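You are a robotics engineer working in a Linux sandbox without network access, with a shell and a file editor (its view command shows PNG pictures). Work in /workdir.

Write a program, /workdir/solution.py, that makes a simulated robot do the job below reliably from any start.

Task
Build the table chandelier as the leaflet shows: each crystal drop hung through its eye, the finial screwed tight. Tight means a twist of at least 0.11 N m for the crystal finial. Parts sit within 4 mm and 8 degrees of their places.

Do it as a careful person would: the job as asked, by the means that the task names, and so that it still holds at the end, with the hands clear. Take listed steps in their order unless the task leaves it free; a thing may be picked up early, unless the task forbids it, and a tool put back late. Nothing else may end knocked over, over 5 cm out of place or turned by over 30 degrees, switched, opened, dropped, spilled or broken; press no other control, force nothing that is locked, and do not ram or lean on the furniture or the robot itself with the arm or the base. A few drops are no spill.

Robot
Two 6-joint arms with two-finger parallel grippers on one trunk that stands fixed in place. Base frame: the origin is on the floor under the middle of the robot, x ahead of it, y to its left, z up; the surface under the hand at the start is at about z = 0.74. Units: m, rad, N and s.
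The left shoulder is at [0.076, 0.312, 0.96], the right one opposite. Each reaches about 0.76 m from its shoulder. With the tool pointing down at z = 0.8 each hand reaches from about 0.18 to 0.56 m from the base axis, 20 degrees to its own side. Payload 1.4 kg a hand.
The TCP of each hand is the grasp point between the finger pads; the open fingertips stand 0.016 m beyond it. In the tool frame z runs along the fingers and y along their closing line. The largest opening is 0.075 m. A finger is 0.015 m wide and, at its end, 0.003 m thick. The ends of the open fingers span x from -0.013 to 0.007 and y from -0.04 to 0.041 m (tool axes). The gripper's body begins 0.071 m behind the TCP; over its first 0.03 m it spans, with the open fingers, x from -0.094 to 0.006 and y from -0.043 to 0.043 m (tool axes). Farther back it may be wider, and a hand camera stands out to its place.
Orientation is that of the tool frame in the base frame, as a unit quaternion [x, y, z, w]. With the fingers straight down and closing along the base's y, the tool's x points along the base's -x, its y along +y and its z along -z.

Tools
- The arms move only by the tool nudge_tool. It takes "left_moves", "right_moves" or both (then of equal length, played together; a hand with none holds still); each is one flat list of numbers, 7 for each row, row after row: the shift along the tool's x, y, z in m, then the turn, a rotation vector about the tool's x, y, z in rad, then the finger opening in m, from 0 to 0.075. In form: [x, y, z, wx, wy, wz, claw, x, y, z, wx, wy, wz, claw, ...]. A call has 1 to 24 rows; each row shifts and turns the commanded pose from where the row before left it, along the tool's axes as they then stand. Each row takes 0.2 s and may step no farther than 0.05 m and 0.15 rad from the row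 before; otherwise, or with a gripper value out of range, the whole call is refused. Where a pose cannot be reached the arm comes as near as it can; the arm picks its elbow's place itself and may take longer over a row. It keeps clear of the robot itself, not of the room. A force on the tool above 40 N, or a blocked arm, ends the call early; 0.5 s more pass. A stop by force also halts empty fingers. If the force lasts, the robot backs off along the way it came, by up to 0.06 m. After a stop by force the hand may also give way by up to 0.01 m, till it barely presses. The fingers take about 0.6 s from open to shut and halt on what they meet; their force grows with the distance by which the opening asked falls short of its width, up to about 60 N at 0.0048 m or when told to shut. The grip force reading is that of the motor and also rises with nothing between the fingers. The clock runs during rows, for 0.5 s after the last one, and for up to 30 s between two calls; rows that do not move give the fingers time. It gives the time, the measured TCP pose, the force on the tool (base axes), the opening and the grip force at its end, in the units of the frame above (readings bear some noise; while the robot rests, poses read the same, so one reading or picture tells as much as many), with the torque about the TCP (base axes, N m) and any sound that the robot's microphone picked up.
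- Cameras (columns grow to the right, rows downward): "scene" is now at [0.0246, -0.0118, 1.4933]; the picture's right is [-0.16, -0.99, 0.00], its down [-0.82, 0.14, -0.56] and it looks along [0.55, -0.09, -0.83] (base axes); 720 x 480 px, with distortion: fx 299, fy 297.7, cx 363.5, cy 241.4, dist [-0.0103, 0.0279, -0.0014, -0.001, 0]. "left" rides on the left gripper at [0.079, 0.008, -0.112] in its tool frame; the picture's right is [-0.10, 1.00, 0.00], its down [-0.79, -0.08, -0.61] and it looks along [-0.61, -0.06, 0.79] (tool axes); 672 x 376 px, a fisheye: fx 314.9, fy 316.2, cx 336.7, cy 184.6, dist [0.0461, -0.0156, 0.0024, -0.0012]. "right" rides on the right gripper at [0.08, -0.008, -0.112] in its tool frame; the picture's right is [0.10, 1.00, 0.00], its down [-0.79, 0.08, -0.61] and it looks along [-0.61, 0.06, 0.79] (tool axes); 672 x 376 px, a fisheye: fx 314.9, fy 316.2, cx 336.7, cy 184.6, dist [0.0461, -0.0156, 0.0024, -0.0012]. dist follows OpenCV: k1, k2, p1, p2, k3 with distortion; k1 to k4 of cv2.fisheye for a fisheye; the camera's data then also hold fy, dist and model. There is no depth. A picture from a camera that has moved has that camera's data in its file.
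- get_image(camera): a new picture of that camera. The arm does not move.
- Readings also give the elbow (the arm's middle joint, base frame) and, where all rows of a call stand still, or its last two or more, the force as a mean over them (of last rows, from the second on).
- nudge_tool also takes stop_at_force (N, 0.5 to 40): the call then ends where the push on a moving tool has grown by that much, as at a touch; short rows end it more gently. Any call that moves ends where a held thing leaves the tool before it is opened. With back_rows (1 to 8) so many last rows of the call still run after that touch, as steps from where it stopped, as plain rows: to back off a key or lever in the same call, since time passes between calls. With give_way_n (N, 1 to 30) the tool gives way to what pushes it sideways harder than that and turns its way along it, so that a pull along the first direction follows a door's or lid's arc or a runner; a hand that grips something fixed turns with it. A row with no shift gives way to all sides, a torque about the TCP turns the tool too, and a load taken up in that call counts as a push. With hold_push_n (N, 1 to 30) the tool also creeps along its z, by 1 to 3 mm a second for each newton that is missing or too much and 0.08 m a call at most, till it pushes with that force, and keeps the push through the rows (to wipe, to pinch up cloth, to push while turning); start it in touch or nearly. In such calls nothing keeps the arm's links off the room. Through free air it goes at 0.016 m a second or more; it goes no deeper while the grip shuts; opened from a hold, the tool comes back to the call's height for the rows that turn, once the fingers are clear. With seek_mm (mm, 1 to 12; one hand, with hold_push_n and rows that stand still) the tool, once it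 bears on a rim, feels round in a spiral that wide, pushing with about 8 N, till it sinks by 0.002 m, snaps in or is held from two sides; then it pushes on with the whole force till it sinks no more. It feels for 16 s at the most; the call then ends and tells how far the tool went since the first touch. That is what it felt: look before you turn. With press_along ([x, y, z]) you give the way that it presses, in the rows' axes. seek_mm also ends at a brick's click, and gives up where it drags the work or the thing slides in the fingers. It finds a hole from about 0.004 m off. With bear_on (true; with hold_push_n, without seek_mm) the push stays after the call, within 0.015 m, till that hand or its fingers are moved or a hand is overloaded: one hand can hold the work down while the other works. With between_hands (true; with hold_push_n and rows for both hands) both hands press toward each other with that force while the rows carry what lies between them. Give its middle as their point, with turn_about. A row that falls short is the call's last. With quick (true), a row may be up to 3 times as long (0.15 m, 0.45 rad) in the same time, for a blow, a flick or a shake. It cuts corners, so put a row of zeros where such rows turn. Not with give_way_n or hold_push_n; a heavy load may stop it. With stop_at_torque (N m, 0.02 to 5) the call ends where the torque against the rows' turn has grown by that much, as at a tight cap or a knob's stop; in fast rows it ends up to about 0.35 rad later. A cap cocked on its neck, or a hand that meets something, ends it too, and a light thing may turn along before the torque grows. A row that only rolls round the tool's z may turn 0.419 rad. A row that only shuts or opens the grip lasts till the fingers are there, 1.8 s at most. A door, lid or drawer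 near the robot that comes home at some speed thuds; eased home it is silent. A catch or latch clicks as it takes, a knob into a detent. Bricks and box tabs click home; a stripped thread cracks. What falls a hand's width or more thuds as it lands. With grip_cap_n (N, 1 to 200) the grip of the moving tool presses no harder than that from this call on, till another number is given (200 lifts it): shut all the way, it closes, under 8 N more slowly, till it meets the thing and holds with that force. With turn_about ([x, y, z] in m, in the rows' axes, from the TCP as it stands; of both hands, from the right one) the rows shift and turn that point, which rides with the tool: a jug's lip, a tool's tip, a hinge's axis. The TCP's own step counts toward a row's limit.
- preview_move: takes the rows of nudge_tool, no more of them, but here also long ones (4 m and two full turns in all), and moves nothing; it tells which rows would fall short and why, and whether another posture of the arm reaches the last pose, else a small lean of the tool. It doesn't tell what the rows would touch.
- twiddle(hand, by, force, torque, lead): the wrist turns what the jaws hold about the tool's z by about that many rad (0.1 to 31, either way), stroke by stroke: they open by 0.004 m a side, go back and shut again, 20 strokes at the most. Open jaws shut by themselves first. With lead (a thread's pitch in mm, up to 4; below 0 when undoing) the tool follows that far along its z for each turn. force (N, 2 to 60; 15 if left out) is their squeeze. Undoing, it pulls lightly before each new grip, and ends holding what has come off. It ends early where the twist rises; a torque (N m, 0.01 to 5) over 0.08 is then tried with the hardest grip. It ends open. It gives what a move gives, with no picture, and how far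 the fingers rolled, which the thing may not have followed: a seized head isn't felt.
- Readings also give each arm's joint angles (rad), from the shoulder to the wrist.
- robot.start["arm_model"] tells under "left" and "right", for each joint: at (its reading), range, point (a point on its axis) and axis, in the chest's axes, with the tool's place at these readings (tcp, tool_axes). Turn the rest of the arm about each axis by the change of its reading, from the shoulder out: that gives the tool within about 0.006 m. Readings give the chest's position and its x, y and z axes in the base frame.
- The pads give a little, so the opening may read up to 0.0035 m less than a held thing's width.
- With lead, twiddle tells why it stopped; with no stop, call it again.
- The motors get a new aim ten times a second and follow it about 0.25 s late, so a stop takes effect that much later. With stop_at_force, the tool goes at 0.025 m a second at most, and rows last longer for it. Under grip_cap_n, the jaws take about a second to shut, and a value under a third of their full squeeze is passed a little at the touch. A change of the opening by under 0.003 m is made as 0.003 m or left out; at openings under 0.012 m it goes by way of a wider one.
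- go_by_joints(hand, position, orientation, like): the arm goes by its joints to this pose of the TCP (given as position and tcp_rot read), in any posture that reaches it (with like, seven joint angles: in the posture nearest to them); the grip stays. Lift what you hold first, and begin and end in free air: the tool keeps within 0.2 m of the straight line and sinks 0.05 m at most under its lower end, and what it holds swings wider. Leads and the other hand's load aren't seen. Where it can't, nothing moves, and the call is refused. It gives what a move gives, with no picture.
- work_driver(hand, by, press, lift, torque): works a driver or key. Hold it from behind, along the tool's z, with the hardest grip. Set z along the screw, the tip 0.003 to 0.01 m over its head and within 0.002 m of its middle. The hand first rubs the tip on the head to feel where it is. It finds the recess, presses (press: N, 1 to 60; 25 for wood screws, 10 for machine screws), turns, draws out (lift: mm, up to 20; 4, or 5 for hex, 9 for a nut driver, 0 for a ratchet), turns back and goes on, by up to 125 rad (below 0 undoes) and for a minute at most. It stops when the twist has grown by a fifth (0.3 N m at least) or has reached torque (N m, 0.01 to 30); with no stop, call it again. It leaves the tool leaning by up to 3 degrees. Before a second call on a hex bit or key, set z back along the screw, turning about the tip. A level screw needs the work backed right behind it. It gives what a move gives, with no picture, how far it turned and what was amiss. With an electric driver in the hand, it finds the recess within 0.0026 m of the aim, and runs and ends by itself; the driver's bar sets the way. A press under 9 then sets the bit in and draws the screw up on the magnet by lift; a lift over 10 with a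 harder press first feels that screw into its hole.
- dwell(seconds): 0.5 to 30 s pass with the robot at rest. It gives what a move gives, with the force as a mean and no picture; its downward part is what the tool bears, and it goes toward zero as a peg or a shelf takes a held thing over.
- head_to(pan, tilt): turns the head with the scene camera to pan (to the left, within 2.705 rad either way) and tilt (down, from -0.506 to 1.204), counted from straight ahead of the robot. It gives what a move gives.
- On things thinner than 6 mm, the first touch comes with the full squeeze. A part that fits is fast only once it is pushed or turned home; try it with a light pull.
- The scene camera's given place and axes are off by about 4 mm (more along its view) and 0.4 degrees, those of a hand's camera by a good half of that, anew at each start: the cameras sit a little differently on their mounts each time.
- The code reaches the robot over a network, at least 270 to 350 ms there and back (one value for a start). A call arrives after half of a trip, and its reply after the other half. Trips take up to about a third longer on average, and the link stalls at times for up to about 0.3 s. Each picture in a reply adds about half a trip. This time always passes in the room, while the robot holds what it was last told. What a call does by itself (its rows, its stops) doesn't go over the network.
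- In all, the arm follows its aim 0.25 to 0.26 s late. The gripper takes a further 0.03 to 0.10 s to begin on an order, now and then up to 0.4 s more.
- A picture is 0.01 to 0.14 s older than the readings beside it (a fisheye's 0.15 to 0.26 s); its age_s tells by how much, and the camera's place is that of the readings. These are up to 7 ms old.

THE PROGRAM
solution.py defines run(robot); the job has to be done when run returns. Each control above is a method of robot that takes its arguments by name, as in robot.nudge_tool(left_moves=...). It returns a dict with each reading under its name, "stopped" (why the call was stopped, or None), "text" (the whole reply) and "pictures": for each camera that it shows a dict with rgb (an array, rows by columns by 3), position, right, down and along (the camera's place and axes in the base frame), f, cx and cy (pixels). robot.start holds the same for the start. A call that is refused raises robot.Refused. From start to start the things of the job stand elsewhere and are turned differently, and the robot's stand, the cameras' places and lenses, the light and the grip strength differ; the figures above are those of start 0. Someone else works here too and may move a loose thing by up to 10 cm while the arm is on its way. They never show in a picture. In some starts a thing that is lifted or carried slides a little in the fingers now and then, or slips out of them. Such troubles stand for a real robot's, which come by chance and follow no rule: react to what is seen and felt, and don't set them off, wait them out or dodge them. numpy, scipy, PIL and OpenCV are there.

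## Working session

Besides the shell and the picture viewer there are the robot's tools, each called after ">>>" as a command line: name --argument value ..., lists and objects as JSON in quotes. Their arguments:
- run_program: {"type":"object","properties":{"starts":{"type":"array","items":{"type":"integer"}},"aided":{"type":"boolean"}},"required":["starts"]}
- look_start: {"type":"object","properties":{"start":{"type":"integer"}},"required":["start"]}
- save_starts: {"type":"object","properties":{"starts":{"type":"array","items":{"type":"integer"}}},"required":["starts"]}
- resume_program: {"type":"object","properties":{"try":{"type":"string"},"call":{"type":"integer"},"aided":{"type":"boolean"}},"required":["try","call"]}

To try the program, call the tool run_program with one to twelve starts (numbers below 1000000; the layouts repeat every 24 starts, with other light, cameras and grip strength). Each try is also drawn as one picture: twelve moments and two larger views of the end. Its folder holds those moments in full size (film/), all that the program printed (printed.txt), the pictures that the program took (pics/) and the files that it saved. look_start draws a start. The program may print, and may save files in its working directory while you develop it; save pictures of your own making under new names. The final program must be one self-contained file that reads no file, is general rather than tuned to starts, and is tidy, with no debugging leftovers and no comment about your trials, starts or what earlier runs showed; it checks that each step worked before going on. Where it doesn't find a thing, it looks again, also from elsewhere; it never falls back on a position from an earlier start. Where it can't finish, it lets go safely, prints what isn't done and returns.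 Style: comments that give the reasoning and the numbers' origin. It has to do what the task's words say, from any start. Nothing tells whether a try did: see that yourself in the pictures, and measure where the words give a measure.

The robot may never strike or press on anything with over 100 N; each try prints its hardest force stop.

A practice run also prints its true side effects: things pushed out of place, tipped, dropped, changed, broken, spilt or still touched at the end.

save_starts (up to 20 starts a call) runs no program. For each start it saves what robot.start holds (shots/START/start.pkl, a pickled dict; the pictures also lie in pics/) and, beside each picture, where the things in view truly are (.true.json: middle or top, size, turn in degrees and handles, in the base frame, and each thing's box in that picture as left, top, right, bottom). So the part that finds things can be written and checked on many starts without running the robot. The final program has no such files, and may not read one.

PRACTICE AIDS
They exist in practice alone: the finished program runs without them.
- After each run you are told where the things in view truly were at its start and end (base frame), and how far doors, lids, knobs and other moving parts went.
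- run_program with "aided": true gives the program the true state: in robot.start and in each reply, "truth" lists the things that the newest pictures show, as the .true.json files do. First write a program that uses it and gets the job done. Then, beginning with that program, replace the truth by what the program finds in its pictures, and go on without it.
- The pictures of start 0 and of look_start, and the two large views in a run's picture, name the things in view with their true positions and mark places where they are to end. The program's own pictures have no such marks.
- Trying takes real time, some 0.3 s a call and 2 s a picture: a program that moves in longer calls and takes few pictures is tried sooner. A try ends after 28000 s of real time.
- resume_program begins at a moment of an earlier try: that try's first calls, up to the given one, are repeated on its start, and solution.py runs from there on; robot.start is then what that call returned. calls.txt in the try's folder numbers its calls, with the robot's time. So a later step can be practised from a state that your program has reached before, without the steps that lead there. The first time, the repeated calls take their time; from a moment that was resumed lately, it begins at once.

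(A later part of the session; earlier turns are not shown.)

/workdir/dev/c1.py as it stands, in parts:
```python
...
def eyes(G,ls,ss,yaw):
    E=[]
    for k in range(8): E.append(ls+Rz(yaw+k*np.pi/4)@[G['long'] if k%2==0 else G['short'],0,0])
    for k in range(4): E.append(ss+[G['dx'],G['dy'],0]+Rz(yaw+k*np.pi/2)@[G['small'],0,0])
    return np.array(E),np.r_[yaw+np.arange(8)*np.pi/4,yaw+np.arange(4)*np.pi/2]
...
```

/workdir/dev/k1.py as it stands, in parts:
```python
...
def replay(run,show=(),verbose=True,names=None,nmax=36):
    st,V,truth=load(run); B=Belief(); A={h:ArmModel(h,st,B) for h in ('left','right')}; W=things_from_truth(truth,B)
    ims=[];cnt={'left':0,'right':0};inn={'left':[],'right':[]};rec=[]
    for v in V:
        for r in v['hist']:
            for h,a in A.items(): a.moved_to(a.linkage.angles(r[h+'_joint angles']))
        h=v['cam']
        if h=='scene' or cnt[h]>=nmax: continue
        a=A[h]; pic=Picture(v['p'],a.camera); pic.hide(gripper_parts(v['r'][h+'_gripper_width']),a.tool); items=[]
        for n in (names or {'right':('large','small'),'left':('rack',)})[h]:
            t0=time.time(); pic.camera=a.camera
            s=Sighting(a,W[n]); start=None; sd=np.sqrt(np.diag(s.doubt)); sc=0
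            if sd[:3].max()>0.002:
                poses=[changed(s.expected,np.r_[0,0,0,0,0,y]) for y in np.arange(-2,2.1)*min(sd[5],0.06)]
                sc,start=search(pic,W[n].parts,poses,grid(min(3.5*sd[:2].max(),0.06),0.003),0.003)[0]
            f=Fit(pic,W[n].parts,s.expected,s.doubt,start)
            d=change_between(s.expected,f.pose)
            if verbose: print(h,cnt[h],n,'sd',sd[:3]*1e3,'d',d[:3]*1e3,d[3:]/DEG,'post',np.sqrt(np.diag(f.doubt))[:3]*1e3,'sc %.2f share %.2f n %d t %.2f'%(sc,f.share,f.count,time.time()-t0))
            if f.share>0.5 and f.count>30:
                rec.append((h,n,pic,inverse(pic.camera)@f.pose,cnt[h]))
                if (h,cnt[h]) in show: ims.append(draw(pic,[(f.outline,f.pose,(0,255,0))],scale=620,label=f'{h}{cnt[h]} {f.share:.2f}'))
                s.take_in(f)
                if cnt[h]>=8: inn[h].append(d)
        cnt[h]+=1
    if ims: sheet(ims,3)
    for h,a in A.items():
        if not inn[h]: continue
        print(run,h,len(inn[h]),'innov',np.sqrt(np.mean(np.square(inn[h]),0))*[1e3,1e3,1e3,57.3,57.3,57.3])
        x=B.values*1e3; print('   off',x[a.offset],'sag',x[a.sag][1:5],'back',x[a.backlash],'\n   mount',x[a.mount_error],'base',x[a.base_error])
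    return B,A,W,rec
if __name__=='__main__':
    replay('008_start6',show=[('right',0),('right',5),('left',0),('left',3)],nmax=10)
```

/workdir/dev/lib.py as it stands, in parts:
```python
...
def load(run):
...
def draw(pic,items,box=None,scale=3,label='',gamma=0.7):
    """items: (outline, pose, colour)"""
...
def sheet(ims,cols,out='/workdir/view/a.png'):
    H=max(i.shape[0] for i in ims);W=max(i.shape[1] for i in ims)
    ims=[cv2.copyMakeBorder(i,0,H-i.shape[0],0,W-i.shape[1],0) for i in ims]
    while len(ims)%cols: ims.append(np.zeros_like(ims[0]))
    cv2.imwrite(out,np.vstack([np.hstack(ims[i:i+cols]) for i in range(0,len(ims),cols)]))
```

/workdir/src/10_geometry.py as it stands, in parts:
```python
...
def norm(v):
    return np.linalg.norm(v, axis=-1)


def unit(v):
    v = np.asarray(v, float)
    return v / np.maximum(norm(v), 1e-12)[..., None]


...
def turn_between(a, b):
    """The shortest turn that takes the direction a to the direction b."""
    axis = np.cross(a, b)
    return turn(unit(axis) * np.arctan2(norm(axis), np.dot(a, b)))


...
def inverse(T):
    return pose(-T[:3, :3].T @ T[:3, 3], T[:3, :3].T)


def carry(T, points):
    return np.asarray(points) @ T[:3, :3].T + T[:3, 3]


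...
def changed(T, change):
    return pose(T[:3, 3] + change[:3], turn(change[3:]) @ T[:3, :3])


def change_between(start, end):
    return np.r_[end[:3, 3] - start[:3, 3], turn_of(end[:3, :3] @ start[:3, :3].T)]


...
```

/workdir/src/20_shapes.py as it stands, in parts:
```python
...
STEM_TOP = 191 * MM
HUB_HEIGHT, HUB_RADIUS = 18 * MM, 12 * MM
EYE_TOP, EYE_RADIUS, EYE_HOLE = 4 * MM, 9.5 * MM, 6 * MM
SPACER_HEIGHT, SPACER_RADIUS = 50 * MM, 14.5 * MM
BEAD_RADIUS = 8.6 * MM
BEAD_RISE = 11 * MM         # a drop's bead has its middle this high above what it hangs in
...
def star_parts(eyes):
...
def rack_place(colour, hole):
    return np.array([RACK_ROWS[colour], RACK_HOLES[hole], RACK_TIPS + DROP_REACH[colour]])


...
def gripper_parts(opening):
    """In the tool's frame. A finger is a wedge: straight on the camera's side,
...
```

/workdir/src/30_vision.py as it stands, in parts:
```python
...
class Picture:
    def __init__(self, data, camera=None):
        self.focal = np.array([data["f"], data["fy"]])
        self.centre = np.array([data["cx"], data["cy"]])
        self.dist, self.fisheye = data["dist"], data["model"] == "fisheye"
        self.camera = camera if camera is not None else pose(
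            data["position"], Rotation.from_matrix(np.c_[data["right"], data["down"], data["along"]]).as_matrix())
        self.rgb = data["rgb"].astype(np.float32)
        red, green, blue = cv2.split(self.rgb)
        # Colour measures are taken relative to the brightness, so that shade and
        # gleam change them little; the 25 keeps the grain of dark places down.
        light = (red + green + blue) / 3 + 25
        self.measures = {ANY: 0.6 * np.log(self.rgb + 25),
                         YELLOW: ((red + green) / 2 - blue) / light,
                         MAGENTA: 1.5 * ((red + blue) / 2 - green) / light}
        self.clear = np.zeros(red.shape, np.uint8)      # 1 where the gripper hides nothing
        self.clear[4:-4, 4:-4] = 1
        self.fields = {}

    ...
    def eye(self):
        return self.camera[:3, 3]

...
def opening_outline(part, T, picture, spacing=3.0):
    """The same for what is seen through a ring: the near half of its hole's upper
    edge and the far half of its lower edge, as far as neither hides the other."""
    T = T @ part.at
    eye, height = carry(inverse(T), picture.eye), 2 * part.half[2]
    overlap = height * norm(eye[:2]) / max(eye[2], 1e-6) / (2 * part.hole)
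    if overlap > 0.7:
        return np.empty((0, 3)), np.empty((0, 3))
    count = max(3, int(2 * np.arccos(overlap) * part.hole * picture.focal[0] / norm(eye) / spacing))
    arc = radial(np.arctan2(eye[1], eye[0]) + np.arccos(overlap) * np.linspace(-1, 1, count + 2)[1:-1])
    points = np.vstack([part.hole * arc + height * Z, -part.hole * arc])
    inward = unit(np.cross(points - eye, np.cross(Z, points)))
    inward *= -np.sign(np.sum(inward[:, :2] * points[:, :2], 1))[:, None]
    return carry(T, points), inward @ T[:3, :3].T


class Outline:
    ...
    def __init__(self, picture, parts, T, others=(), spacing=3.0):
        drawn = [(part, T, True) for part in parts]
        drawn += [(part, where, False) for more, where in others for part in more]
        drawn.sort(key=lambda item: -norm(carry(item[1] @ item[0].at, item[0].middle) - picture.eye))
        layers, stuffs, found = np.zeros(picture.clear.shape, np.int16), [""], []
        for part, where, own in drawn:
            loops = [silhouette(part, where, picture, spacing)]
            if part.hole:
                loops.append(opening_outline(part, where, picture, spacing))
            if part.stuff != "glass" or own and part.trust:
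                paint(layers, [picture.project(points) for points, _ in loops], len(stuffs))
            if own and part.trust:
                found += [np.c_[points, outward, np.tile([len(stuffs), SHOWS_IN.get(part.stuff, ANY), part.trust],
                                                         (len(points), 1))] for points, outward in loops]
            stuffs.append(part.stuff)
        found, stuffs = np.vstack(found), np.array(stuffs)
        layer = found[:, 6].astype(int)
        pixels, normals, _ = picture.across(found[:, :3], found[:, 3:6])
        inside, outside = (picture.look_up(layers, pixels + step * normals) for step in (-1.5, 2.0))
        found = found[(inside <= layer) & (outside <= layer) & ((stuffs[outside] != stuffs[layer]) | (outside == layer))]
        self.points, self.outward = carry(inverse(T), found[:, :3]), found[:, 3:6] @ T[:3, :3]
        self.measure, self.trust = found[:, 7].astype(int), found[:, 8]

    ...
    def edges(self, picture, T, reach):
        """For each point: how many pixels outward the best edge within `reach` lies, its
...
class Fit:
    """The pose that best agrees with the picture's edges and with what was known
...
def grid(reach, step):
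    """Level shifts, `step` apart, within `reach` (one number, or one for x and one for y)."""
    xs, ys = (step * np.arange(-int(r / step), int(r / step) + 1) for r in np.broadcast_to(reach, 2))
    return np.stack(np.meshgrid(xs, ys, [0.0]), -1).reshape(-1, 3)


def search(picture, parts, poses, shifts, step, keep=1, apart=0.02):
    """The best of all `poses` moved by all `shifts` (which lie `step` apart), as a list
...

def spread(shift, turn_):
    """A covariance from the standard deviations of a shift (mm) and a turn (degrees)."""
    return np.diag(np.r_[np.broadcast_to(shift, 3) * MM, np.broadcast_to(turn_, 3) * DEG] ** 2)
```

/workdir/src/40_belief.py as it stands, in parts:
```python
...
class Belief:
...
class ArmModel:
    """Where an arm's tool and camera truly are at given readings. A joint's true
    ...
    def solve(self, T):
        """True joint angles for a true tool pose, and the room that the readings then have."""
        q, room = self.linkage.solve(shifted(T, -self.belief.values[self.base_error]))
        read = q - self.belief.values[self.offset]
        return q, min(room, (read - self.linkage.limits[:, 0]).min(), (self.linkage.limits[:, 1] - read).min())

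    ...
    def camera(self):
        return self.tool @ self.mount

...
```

View /workdir/view/a.png

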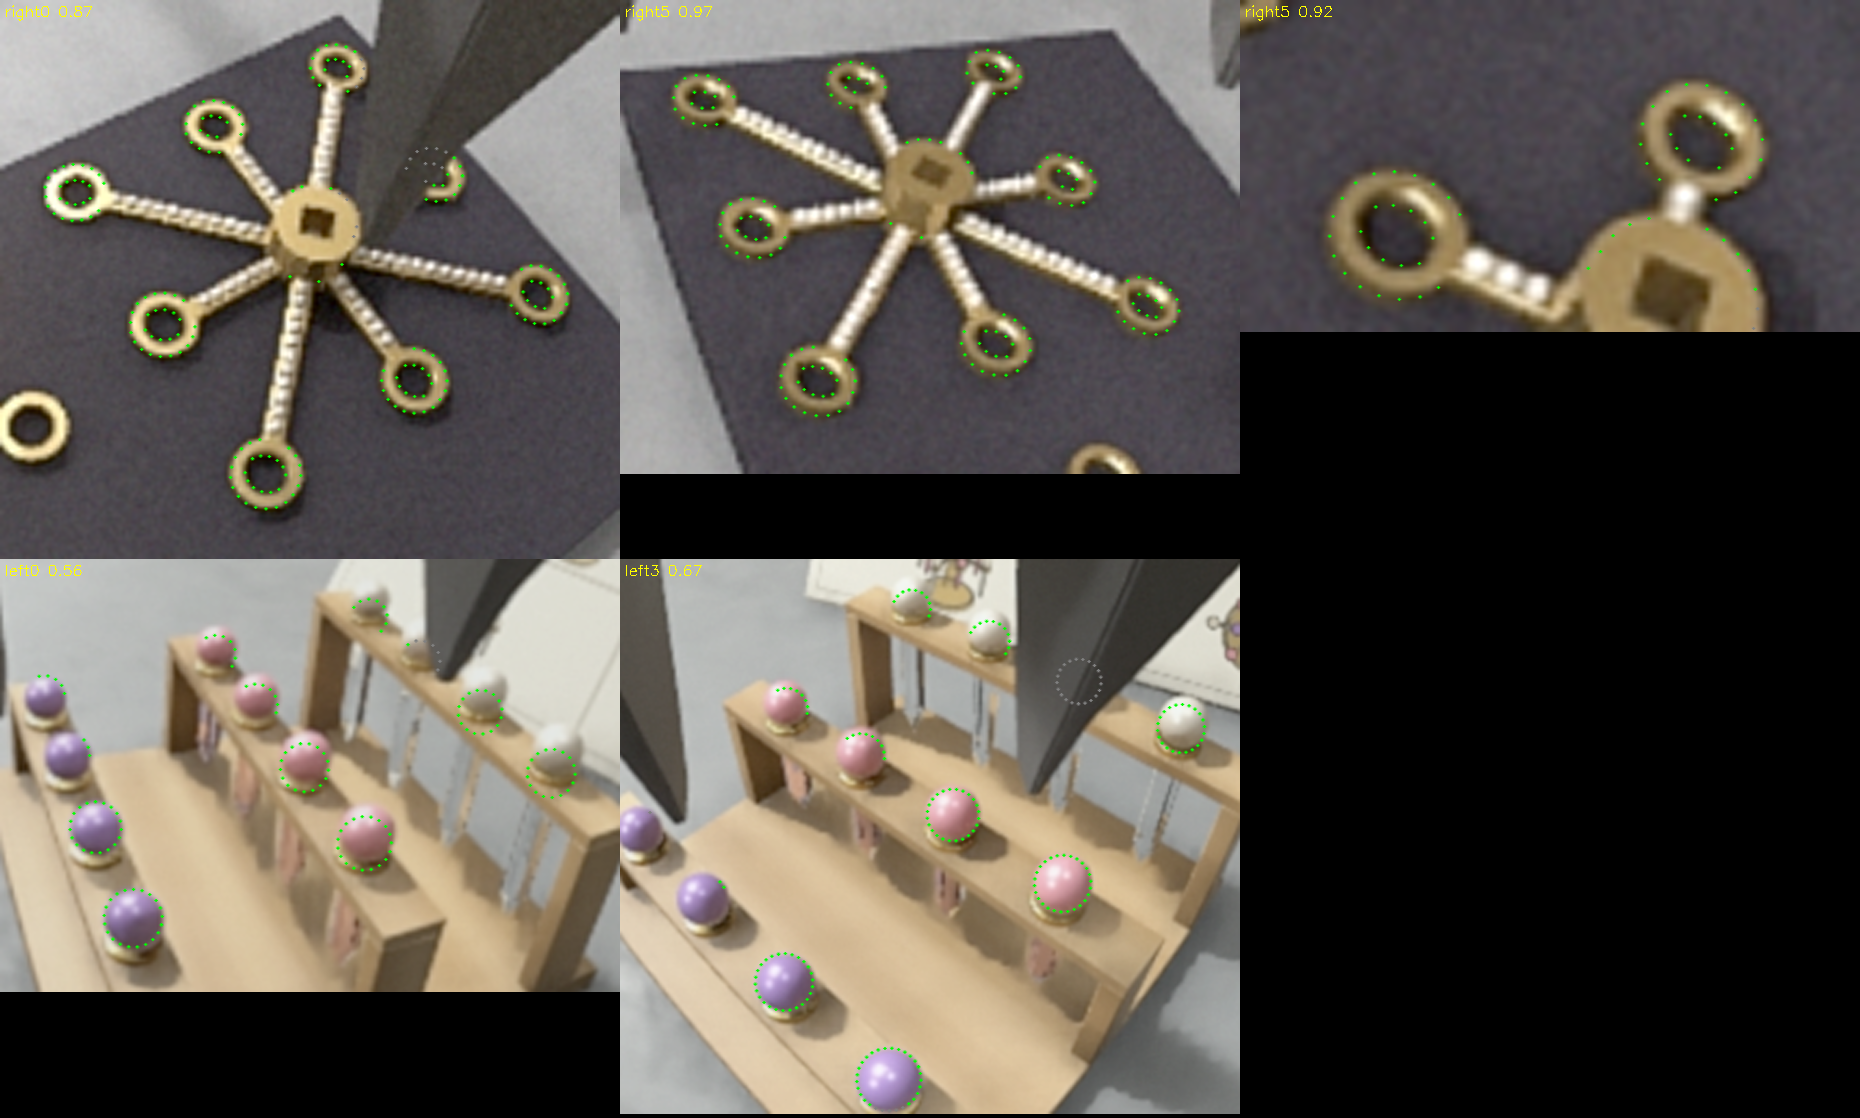

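```bash
cd /workdir; python - <<'E'
s=open('src/30_vision.py').read()
s=s.replace('''        drawn.sort(key=lambda item: -norm(carry(item[1] @ item[0].at, item[0].middle) - picture.eye))
''','''        # Along a ray, what is nearer the camera's height is nearer the camera.
        ways = np.array([carry(where @ part.at, part.middle) for part, where, _ in drawn]) - picture.eye
        drawn = [drawn[k] for k in np.argsort(-np.abs(ways[:, 2]) - 0.1 * norm(ways))]
''')
s=s.replace('''def spread(shift, turn_):''','''def locate(picture, parts, expected, doubt, others=()):
    """Fit a thing that is known roughly. Where the doubt spans more pixels than
    a fit pulls in, it is first searched for across the view, at several
    distances and turns, and the best three finds are fitted."""
    way = expected[:3, 3] - picture.eye
    axes = turn_between(Z, way)
    sideways, upways, depth = np.sqrt(np.diag(axes.T @ doubt[:3, :3] @ axes))
    step = 2.5 * norm(way) / picture.focal[0]
    size = max(norm(carry(part.at, part.middle)[:2]) for part in parts)
    swing = np.sqrt(doubt[5, 5]) * size
    if max(sideways, upways, swing) < step / 2:
        return Fit(picture, parts, expected, doubt, others=others)
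    depths = grid([min(1.5 * depth, 0.03), 0], 0.05 * norm(way))[:, 0]
    yaws = grid([2.5 * swing, 0], 1.5 * step)[:, 0] / max(size, step)
    shifts = grid(np.minimum(3.5 * np.array([sideways, upways]), 0.06), step) @ axes.T
    finds = [find for d in depths for yaw in yaws for find in
             search(picture, parts, [changed(expected, np.r_[d * unit(way), yaw * Z])], shifts, step)]
    finds = sorted(finds, key=lambda find: -find[0])[:3] or [(0, expected)]
    return max((Fit(picture, parts, expected, doubt, start, others, (6, 4, 2.5, 1.5, 1.5)) for _, start in finds),
               key=lambda fit: fit.count * fit.share)


def spread(shift, turn_):''')
open('src/30_vision.py','w').write(s)
s=open('dev/k1.py').read()
a=s.index("            if sd[:3].max()>0.002:"); b=s.index("            d=change_between")
s=s[:a]+"            f=locate(pic,W[n].parts,s.expected,s.doubt)\n"+s[b:]
s=s.replace("f.share>0.5","f.share>0.6")
s=s[:s.index("if __name__")]+'''if __name__=='__main__':
    replay('008_start6',show=[('left',0),('left',3),('left',7)],nmax=8)
    for r in ('008_start6','008_start9','008_start14'): replay(r,verbose=False)
'''
open('dev/k1.py','w').write(s)
E
python dev/k1.py | cut -c1-170
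```

```text
right 0 large sd [26.67 25.26 28.57] d [4.85 1.9  5.78] [-0.38 -1.04  1.77] post [0.38 0.33 0.72] sc 0.00 share 0.88 n 169 t 1.05
right 0 small sd [1.57 3.44 1.32] d [-0.15 -5.19 -0.42] [ 0.03 -0.09  2.23] post [0.18 0.4  0.93] sc 0.00 share 0.43 n 60 t 0.03
right 1 large sd [3.61 2.44 3.94] d [-0.23  3.28  1.03] [ 0.14 -0.01 -0.02] post [0.3  0.2  0.53] sc 0.00 share 0.86 n 201 t 0.03
right 1 small sd [1.54 2.62 1.07] d [ 0.97 -0.43  0.05] [-0.02 -0.03 -0.36] post [0.11 0.21 0.55] sc 0.00 share 0.56 n 91 t 0.04
right 2 large sd [1.65 1.76 2.09] d [-0.18 -0.01 -0.98] [ 0.08  0.09 -0.04] post [0.33 0.19 0.6 ] sc 0.00 share 0.87 n 144 t 0.02
right 2 small sd [1.55 2.52 1.01] d [0.48 0.12 0.23] [ 0.03 -0.01 -0.32] post [0.17 0.21 0.7 ] sc 0.00 share 0.64 n 83 t 0.01
right 3 large sd [2.01 3.47 3.  ] d [ 0.56 -0.18  0.94] [-0.29 -0.26  0.08] post [0.54 0.74 0.45] sc 0.00 share 0.76 n 108 t 0.02
right 3 small sd [0.9  1.08 0.82] d [-0.2  -1.43 -2.44] [-0.02 -0.19  0.02] post [0.28 0.88 0.53] sc 0.00 share 0.70 n 73 t 0.01
right 4 large sd [2.27 2.11 1.81] d [-2.55 -0.32 -2.41] [ 0.05  0.35 -0.06] post [0.44 0.16 0.48] sc 0.00 share 0.93 n 175 t 0.03
right 4 small sd [0.81 0.67 0.81] d [0.16 1.07 0.01] [ 0.04 -0.03  0.04] post [0.22 0.13 0.52] sc 0.00 share 0.64 n 105 t 0.01
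right 5 large sd [1.7  1.7  1.43] d [-0.59 -0.32 -1.23] [ 0.14  0.16 -0.06] post [0.42 0.3  0.49] sc 0.00 share 0.96 n 165 t 0.03
right 5 small sd [0.73 0.68 0.72] d [0.27 0.57 0.03] [ 0.05 -0.02  0.03] post [0.28 0.34 0.61] sc 0.00 share 0.92 n 58 t 0.01
right 6 large sd [1.88 2.04 1.36] d [1.5  0.43 0.06] [ 0.08 -0.17 -0.  ] post [0.23 0.4  0.42] sc 0.00 share 0.92 n 176 t 0.02
right 6 small sd [0.64 0.68 0.7 ] d [-0.09  0.24  0.25] [-0.04  0.02 -0.02] post [0.14 0.44 0.47] sc 0.00 share 0.85 n 108 t 0.01
right 7 large sd [1.27 1.13 1.14] d [-1.8  -0.2  -0.92] [-0.02  0.27  0.02] post [0.21 0.21 0.35] sc 0.00 share 0.92 n 200 t 0.03
right 7 small sd [0.59 0.56 0.61] d [-0.18  0.55  0.12] [ 0.04  0.04 -0.08] post [0.1  0.24 0.42] sc 0.00 share 0.74 n 90 t 0.01
left 0 rack sd [24.37 27.66 21.9 ] d [  8.68 -22.48   3.95] [-2.34 -1.45  0.81] post [0.51 0.63 0.38] sc 0.00 share 0.65 n 128 t 1.03
left 1 rack sd [2.67 3.4  1.76] d [8.39 5.76 4.75] [ 0.09 -1.64  0.25] post [0.44 0.46 0.49] sc 0.00 share 0.79 n 149 t 0.05
left 2 rack sd [5.62 3.97 7.2 ] d [-5.    6.27  6.7 ] [-0.04 -0.77  0.48] post [0.78 0.26 0.26] sc 0.00 share 0.92 n 172 t 0.07
left 3 rack sd [1.67 1.27 1.35] d [ 0.19 -1.06 -1.82] [0.11 0.05 0.18] post [0.31 0.3  0.27] sc 0.00 share 0.69 n 164 t 0.07
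left 4 rack sd [2.38 1.74 1.84] d [ 1.1  -3.04 -0.67] [-0.14 -0.1  -0.16] post [0.38 0.28 0.39] sc 0.00 share 0.85 n 164 t 0.07
left 5 rack sd [2.78 2.46 1.88] d [-10.28  -2.26  -5.91] [ 1.26  1.53 -0.63] post [0.27 0.51 0.24] sc 0.00 share 0.87 n 182 t 0.06
left 6 rack sd [1.77 1.7  1.02] d [-0.05 -1.7  -0.53] [ 0.01  0.03 -0.17] post [0.27 0.35 0.37] sc 0.00 share 0.97 n 154 t 0.07
left 7 rack sd [1.89 1.25 1.08] d [ 5.94 -1.95  2.65] [-0.23 -1.09  0.06] post [0.35 0.21 0.34] sc 0.00 share 0.87 n 151 t 0.07
008_start6 left 28 innov [1.03 1.25 0.75 0.08 0.16 0.14]
   off [  3.25   6.1  -14.91  80.87   8.27   4.56] sag [ -1.3    3.1   -0.5  -19.31] back [2.07 1.42 0.65 0.32 0.57 0.24] 
   mount [ 2.58  2.37 -0.28 -2.09 -2.58 -4.05] base [14.81 -1.18 -6.34]
008_start6 right 52 innov [0.46 0.64 0.49 0.04 0.08 0.06]
   off [ 0.3  -4.38 -5.91 24.34  1.25 35.92] sag [ 0.39  1.12  5.79 -7.53] back [1.42 1.29 0.23 0.69 1.06 1.5 ] 
   mount [ 0.49 -0.16  0.39 -5.28  1.7   1.48] base [ 4.3  -0.95 -3.75]
008_start9 left 28 innov [0.57 0.8  0.41 0.05 0.08 0.11]
   off [ 2.77 -0.84 -0.79 10.65  6.62 12.12] sag [-0.07  0.81  1.62 -9.48] back [1.53 1.04 0.32 0.23 0.91 1.03] 
   mount [-0.72  0.24  2.38 -4.16  2.89  2.95] base [ 2.6  -0.71 -2.67]
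008_start9 right 47 innov [1.   0.72 1.01 0.08 0.23 0.08]
   off [  0.55 -14.35   4.8   37.99  21.69  -9.25] sag [ 0.76  0.5   5.12 -4.52] back [1.75 1.73 0.16 0.42 2.   1.43] 
   mount [-1.12  1.61  2.3  -6.18 -2.56 -0.97] base [ 9.74  3.02 -6.72]
008_start14 left 28 innov [0.65 0.93 0.46 0.06 0.09 0.1 ]
   off [ -7.43 -11.1    5.05   0.04 -22.75 -32.22] sag [0.43 0.64 1.46 0.4 ] back [1.71 1.01 0.46 0.87 1.32 1.25] 
   mount [ 0.27  2.09 -2.91 -3.36  6.7   4.53] base [ 0.6  -0.11 -2.66]
008_start14 right 43 innov [0.76 0.86 0.75 0.08 0.19 0.07]
   off [ 15.52  -5.   -21.13  51.83  34.76 -72.71] sag [0.59 2.84 7.16 2.16] back [1.75 1.21 0.14 0.72 1.47 2.11] 
   mount [ 0.09 -0.09 -0.71 -5.5   0.92 -0.13] base [ 9.41  2.17 -6.57]
```

```bash
cd /workdir; cat > dev/dims.py <<'E'
exec(open('/workdir/dev/k1.py').read().split("if __name__")[0])
def dims(views,params,verbose=True):
    """views: (pic, parts, pose, doubt); params: name -> f(points,outward)->metres outward per metre"""
    names=list(params); n=len(names); H=np.zeros((n,n)); b=np.zeros(n); res=[]
    for pic,parts,T,doubt in views:
        f=Fit(pic,parts,T,doubt)
        if f.share<0.5: continue
        o=f.outline; off,st,sl,iv=o.edges(pic,f.pose,2.5); scale=norm(sl[:,:3])
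        A=np.array([params[k](o.points,o.outward)*scale for k in names]).T
        w=iv*np.clip(st/0.15,0,1)**2/(1+(off/1.0)**2)**2/0.33**2; res+=list(off[iv&(st>0.05)])
        N=sl.T@(w[:,None]*sl)+np.linalg.inv(doubt)*5; C=sl.T@(w[:,None]*A); Ni=np.linalg.inv(N)
        H+=A.T@(w[:,None]*A)-C.T@Ni@C; b+=A.T@(w*off)-C.T@Ni@(sl.T@(w*off))
    H+=np.eye(n)/0.003**2; x=np.linalg.solve(H,b)
    if verbose: print('mad %.3f'%np.median(np.abs(res)),{k:'%.2f±%.2f'%(v*1e3,s*1e3) for k,v,s in zip(names,x,np.sqrt(np.diag(np.linalg.inv(H))))})
    return dict(zip(names,x))
def star_params(eyes):
    def near(P): 
        k=norm(P[:,None,:2]-eyes[None,:,:2]).argmin(1); d=P-eyes[k]; d[:,2]=0; return eyes[k],d
    hub=lambda P:norm(P[:,:2])<0.02
    flat=lambda v:unit(v*[1,1,0])
    dot=lambda a,b:np.sum(a*b,1)
    out={}
    for r in np.unique(np.round(norm(eyes),4)):
        if r<0.07: out['r%d'%(r*1e3)]=lambda P,N,r=r:~hub(P)*(abs(norm(near(P)[0])-r)<1e-3)*dot(flat(near(P)[0]),N)
    outer=lambda P:~hub(P)&(norm(near(P)[1])>0.008); inner=lambda P:~hub(P)&(norm(near(P)[1])<0.008)
    out['ro']=lambda P,N:outer(P)*dot(flat(near(P)[1]),N); out['ri']=lambda P,N:inner(P)*dot(flat(near(P)[1]),N)
    top=lambda P:P[:,2]>(EYE_TOP)-0.001
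    out['ot']=lambda P,N:outer(P)*top(P)*N[:,2]; out['it']=lambda P,N:inner(P)*top(P)*N[:,2]; out['ib']=lambda P,N:inner(P)*~top(P)*N[:,2]
    out['hubr']=lambda P,N:hub(P)*dot(flat(P),N); out['hubt']=lambda P,N:hub(P)*(P[:,2]>0.01)*N[:,2]; out['hubb']=lambda P,N:hub(P)*(P[:,2]<0.01)*N[:,2]
    return out
def rack_params():
    C=np.array([rack_place(c,k) for c in RACK_ROWS for k in range(4)]); idx=lambda P:norm(P[:,None]-C).argmin(1); out={}
    for i,c in enumerate(RACK_ROWS):
        out['r'+c]=lambda P,N,i=i:(idx(P)//4==i)*1.0
        if i!=1: out['z'+c]=lambda P,N,i=i:(idx(P)//4==i)*N[:,2]
    out['xclear']=lambda P,N:(idx(P)//4==2)*N[:,0]
    out['pitchy']=lambda P,N:C[idx(P),1]/0.044*N[:,1]
    return out
if __name__=='__main__':
  for run in ('008_start6','008_start9','008_start14'):
    B,A,W,rec=replay(run,verbose=False)
    for n,par in (('large',star_params(np.vstack([EYES['pink'],EYES['clear']]))),('small',star_params(EYES['purple'])),('rack',rack_params())):
        print(n,end=' '); dims([(pic,W[n].parts,pic.camera@rel,spread(2,0.3)) for h,m,pic,rel,c in rec if m==n],par)
E
python dev/dims.py | grep -v '^  '; python - <<'E'
import json,numpy as np,glob
D=[]
for i in range(24):
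    t=json.load(open(f'/workdir/shots/{i}/pics/000_scene.true.json'))['things']; T={}
    for x in t: T.setdefault(x['name'],[]).append(x['centre'])
    try:
        a,b,c=[np.array(T[k+' crystal drop']) for k in ('purple','pink','clear')]
        if len(a)==len(b)==len(c)==4: D.append([np.linalg.norm((b-a).mean(0)[:2]),np.linalg.norm((c-b).mean(0)[:2]),np.mean([np.linalg.norm(x[0]-x[3])/3 for x in (a,b,c)])])
    except KeyError: pass
print(np.mean(D,0),len(D))
E
```

```text
008_start6 left 28 innov [1.03 1.25 0.75 0.08 0.16 0.14]
008_start6 right 52 innov [0.46 0.64 0.49 0.04 0.08 0.06]
large mad 0.868 {'r54': '-0.04±0.02', 'ro': '0.91±0.02', 'ri': '-0.59±0.03', 'ot': '-0.11±0.06', 'it': '-0.52±0.06', 'ib': '-0.45±0.06', 'hubr': '0.52±0.09', 'hubt': '0.21±0.10', 'hubb': '0.16±0.18'}
small mad 0.943 {'r38': '-0.03±0.03', 'ro': '0.90±0.03', 'ri': '-0.61±0.03', 'ot': '-0.85±0.08', 'it': '-1.32±0.07', 'ib': '-0.54±0.07', 'hubr': '0.25±0.04', 'hubt': '-0.31±0.09', 'hubb': '-0.75±0.14'}
rack mad 0.380 {'rpurple': '0.06±0.01', 'zpurple': '-0.23±0.05', 'rpink': '0.25±0.01', 'rclear': '0.11±0.01', 'zclear': '0.11±0.05', 'xclear': '0.44±0.04', 'pitchy': '0.13±0.01'}
008_start9 left 28 innov [0.57 0.8  0.41 0.05 0.08 0.11]
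008_start9 right 47 innov [1.   0.72 1.01 0.08 0.23 0.08]
large mad 0.961 {'r54': '-0.03±0.02', 'ro': '1.06±0.02', 'ri': '-0.69±0.03', 'ot': '-0.16±0.06', 'it': '-0.59±0.06', 'ib': '-0.50±0.06', 'hubr': '0.31±0.09', 'hubt': '0.42±0.10', 'hubb': '-0.05±0.24'}
small mad 0.935 {'r38': '-0.05±0.04', 'ro': '0.96±0.04', 'ri': '-0.58±0.04', 'ot': '-0.74±0.10', 'it': '-1.05±0.08', 'ib': '-0.51±0.09', 'hubr': '0.28±0.05', 'hubt': '-0.34±0.10', 'hubb': '-0.33±0.17'}
rack mad 0.423 {'rpurple': '0.12±0.01', 'zpurple': '0.16±0.05', 'rpink': '0.30±0.01', 'rclear': '0.17±0.01', 'zclear': '0.03±0.05', 'xclear': '0.34±0.04', 'pitchy': '0.08±0.01'}
008_start14 left 28 innov [0.65 0.93 0.46 0.06 0.09 0.1 ]
008_start14 right 43 innov [0.76 0.86 0.75 0.08 0.19 0.07]
large mad 0.993 {'r54': '-0.05±0.02', 'ro': '1.09±0.03', 'ri': '-0.79±0.04', 'ot': '-0.00±0.07', 'it': '-0.51±0.07', 'ib': '-0.51±0.07', 'hubr': '0.61±0.12', 'hubt': '0.37±0.12', 'hubb': '0.84±0.28'}
small mad 1.023 {'r38': '-0.10±0.04', 'ro': '0.99±0.04', 'ri': '-0.72±0.05', 'ot': '-0.54±0.11', 'it': '-1.05±0.10', 'ib': '-0.42±0.10', 'hubr': '0.30±0.06', 'hubt': '-0.13±0.11', 'hubb': '-0.55±0.19'}
rack mad 0.331 {'rpurple': '0.04±0.01', 'zpurple': '0.13±0.05', 'rpink': '0.21±0.01', 'rclear': '0.14±0.01', 'zclear': '-0.08±0.05', 'xclear': '0.44±0.04', 'pitchy': '0.07±0.02'}
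[0.07503934 0.07496243 0.0440102 ] 24
```

```bash
cd /workdir; cat > dev/k2.py <<'E'
exec(open('/workdir/dev/dims.py').read().split("if __name__=='__main__':\n  for run")[0])
import io,contextlib
R={}
for run in ('008_start6','008_start9','008_start14'):
    with contextlib.redirect_stdout(io.StringIO()): R[run]=replay(run,verbose=False,names={'right':('large','small'),'left':()})
EYE_RADIUS,EYE_HOLE=0.0101,0.0056
E8=np.vstack([EYES['pink'],EYES['clear']]); parts={'large':star_parts(E8),'small':star_parts(EYES['purple'])}
for c in (25,80,250):
    for run,(B,A,W,rec) in R.items():
        rel={}
        for h,m,pic,r,k in rec:
            red,green,blue=cv2.split(pic.rgb); pic.measures[YELLOW]=((red+green)/2-blue)/((red+green+blue)/3+c)*(100+c)/125
            f=Fit(pic,parts[m],pic.camera@r,spread(3,0.1)); rel.setdefault(k,{})[m]=inverse(pic.camera)@f.pose
        d=np.array([(inverse(v['large'])@v['small'])[:3,3] for v in rel.values() if len(v)==2])
        print(c,run,len(d),d.mean(0)*1e3,d.std(0)*1e3,end=' ')
        dims([(pic,parts[m],pic.camera@r,spread(2,0.3)) for h,m,pic,r,k in rec if m=='large'],star_params(E8))
E
python dev/k2.py | sed 's/±0.[0-9]*//g'
```

```text
25 008_start6 30 [-104.4   -79.22   -0.33] [0.59 0.44 0.85] mad 0.442 {'r54': '-0.03', 'ro': '0.48', 'ri': '-0.24', 'ot': '-0.29', 'it': '-0.56', 'ib': '-0.58', 'hubr': '0.60', 'hubt': '0.06', 'hubb': '0.16'}
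25 008_start9 20 [-104.35  -79.81   -0.05] [0.71 1.06 0.71] mad 0.518 {'r54': '-0.01', 'ro': '0.57', 'ri': '-0.34', 'ot': '-0.28', 'it': '-0.62', 'ib': '-0.56', 'hubr': '0.35', 'hubt': '0.28', 'hubb': '0.12'}
25 008_start14 19 [-104.55  -79.64    0.04] [0.87 1.02 0.51] mad 0.567 {'r54': '-0.03', 'ro': '0.60', 'ri': '-0.42', 'ot': '-0.17', 'it': '-0.55', 'ib': '-0.56', 'hubr': '0.68', 'hubt': '0.21', 'hubb': '0.93'}
80 008_start6 30 [-104.57  -79.29   -0.23] [0.75 0.54 0.97] mad 0.310 {'r54': '-0.02', 'ro': '0.23', 'ri': '-0.07', 'ot': '-0.30', 'it': '-0.68', 'ib': '-0.38', 'hubr': '1.02', 'hubt': '-0.58', 'hubb': '-0.32'}
80 008_start9 20 [-104.35  -79.82   -0.03] [0.79 1.05 0.77] mad 0.313 {'r54': '-0.01', 'ro': '0.32', 'ri': '-0.17', 'ot': '-0.38', 'it': '-0.83', 'ib': '-0.33', 'hubr': '0.86', 'hubt': '-0.47', 'hubb': '-0.24'}
80 008_start14 19 [-104.59  -79.72    0.03] [0.85 1.09 0.65] mad 0.323 {'r54': '-0.01', 'ro': '0.34', 'ri': '-0.25', 'ot': '-0.33', 'it': '-0.83', 'ib': '-0.37', 'hubr': '1.22', 'hubt': '-0.72', 'hubb': '0.37'}
250 008_start6 30 [-104.54  -79.37   -0.28] [0.66 0.48 0.86] mad 0.370 {'r54': '-0.01', 'ro': '-0.05', 'ri': '0.19', 'ot': '-0.30', 'it': '-0.78', 'ib': '-0.33', 'hubr': '1.21', 'hubt': '-1.16', 'hubb': '-1.28'}
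250 008_start9 20 [-104.29  -79.87   -0.07] [0.79 1.08 0.88] mad 0.345 {'r54': '-0.01', 'ro': '0.04', 'ri': '0.04', 'ot': '-0.54', 'it': '-1.14', 'ib': '-0.25', 'hubr': '1.29', 'hubt': '-1.34', 'hubb': '-1.83'}
250 008_start14 19 [-104.54  -79.7    -0.  ] [0.78 1.09 0.58] mad 0.327 {'r54': '-0.02', 'ro': '0.09', 'ri': '-0.03', 'ot': '-0.69', 'it': '-1.25', 'ib': '-0.32', 'hubr': '1.24', 'hubt': '-1.47', 'hubb': '-1.13'}
```

```bash
cd /workdir; python - <<'E'
s=open('src/30_vision.py').read()
s=s.replace('''the 25 keeps the grain of dark places down.
        light = (red + green + blue) / 3 + 25''','''the 70 keeps dark places from counting too much.
        light = ((red + green + blue) / 3 + 70) * 0.75''')
s=s.replace("eye, height = carry(inverse(T), picture.eye), 2 * part.half[2]","eye, height = carry(inverse(T), picture.eye), 2 * part.half[2] - 0.7 * MM      # the hole is chamfered")
open('src/30_vision.py','w').write(s)
s=open('src/20_shapes.py').read()
s=s.replace("18 * MM, 12 * MM","18 * MM, 12.7 * MM").replace("4 * MM, 9.5 * MM, 6 * MM","3.7 * MM, 10.3 * MM, 5.5 * MM").replace("BEAD_RADIUS = 8.6","BEAD_RADIUS = 8.7")
open('src/20_shapes.py','w').write(s)
E
cat > dev/k3.py <<'E'
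exec(open('/workdir/dev/k1.py').read().split("if __name__")[0])
st,V,truth=load('008_start6'); B=Belief(); A={h:ArmModel(h,st,B) for h in ('left','right')}
ims=[]
for v in [V[i] for i in (-8,-7,-22,-18,-14,-13)]:
    h=v['cam']; pic=Picture(v['p'],A[h].nominal_mount); parts=gripper_parts(v['r'][h+'_gripper_width'])
    f=locate(pic,parts,np.eye(4),spread(2.5,0.25)); print(h,f.share,f.count,change_between(np.eye(4),f.pose)*1e3)
    ims.append(draw(pic,[(f.outline,f.pose,(0,255,0))],box=(110,120,560,376),scale=2))
sheet(ims,2)
E
python dev/k3.py
```

```text
right 0.7345132743362832 166 [ 0.2  -1.1   4.57  3.    5.54 -0.04]
right 0.6607929515418502 150 [ 0.21 -1.07  4.46  3.67  5.76  0.28]
left 0.6666666666666666 148 [ 1.77 -0.29  2.87 -3.39  1.96  1.05]
left 0.6912442396313364 150 [ 3.18 -0.28  1.24  1.96  1.47 -1.01]
left 0.5862068965517241 68 [ 2.18 -0.07  1.12 -5.73  1.86  0.37]
left 0.6077586206896551 141 [ 1.24 -0.31  3.92 -4.76  3.98  0.87]
```

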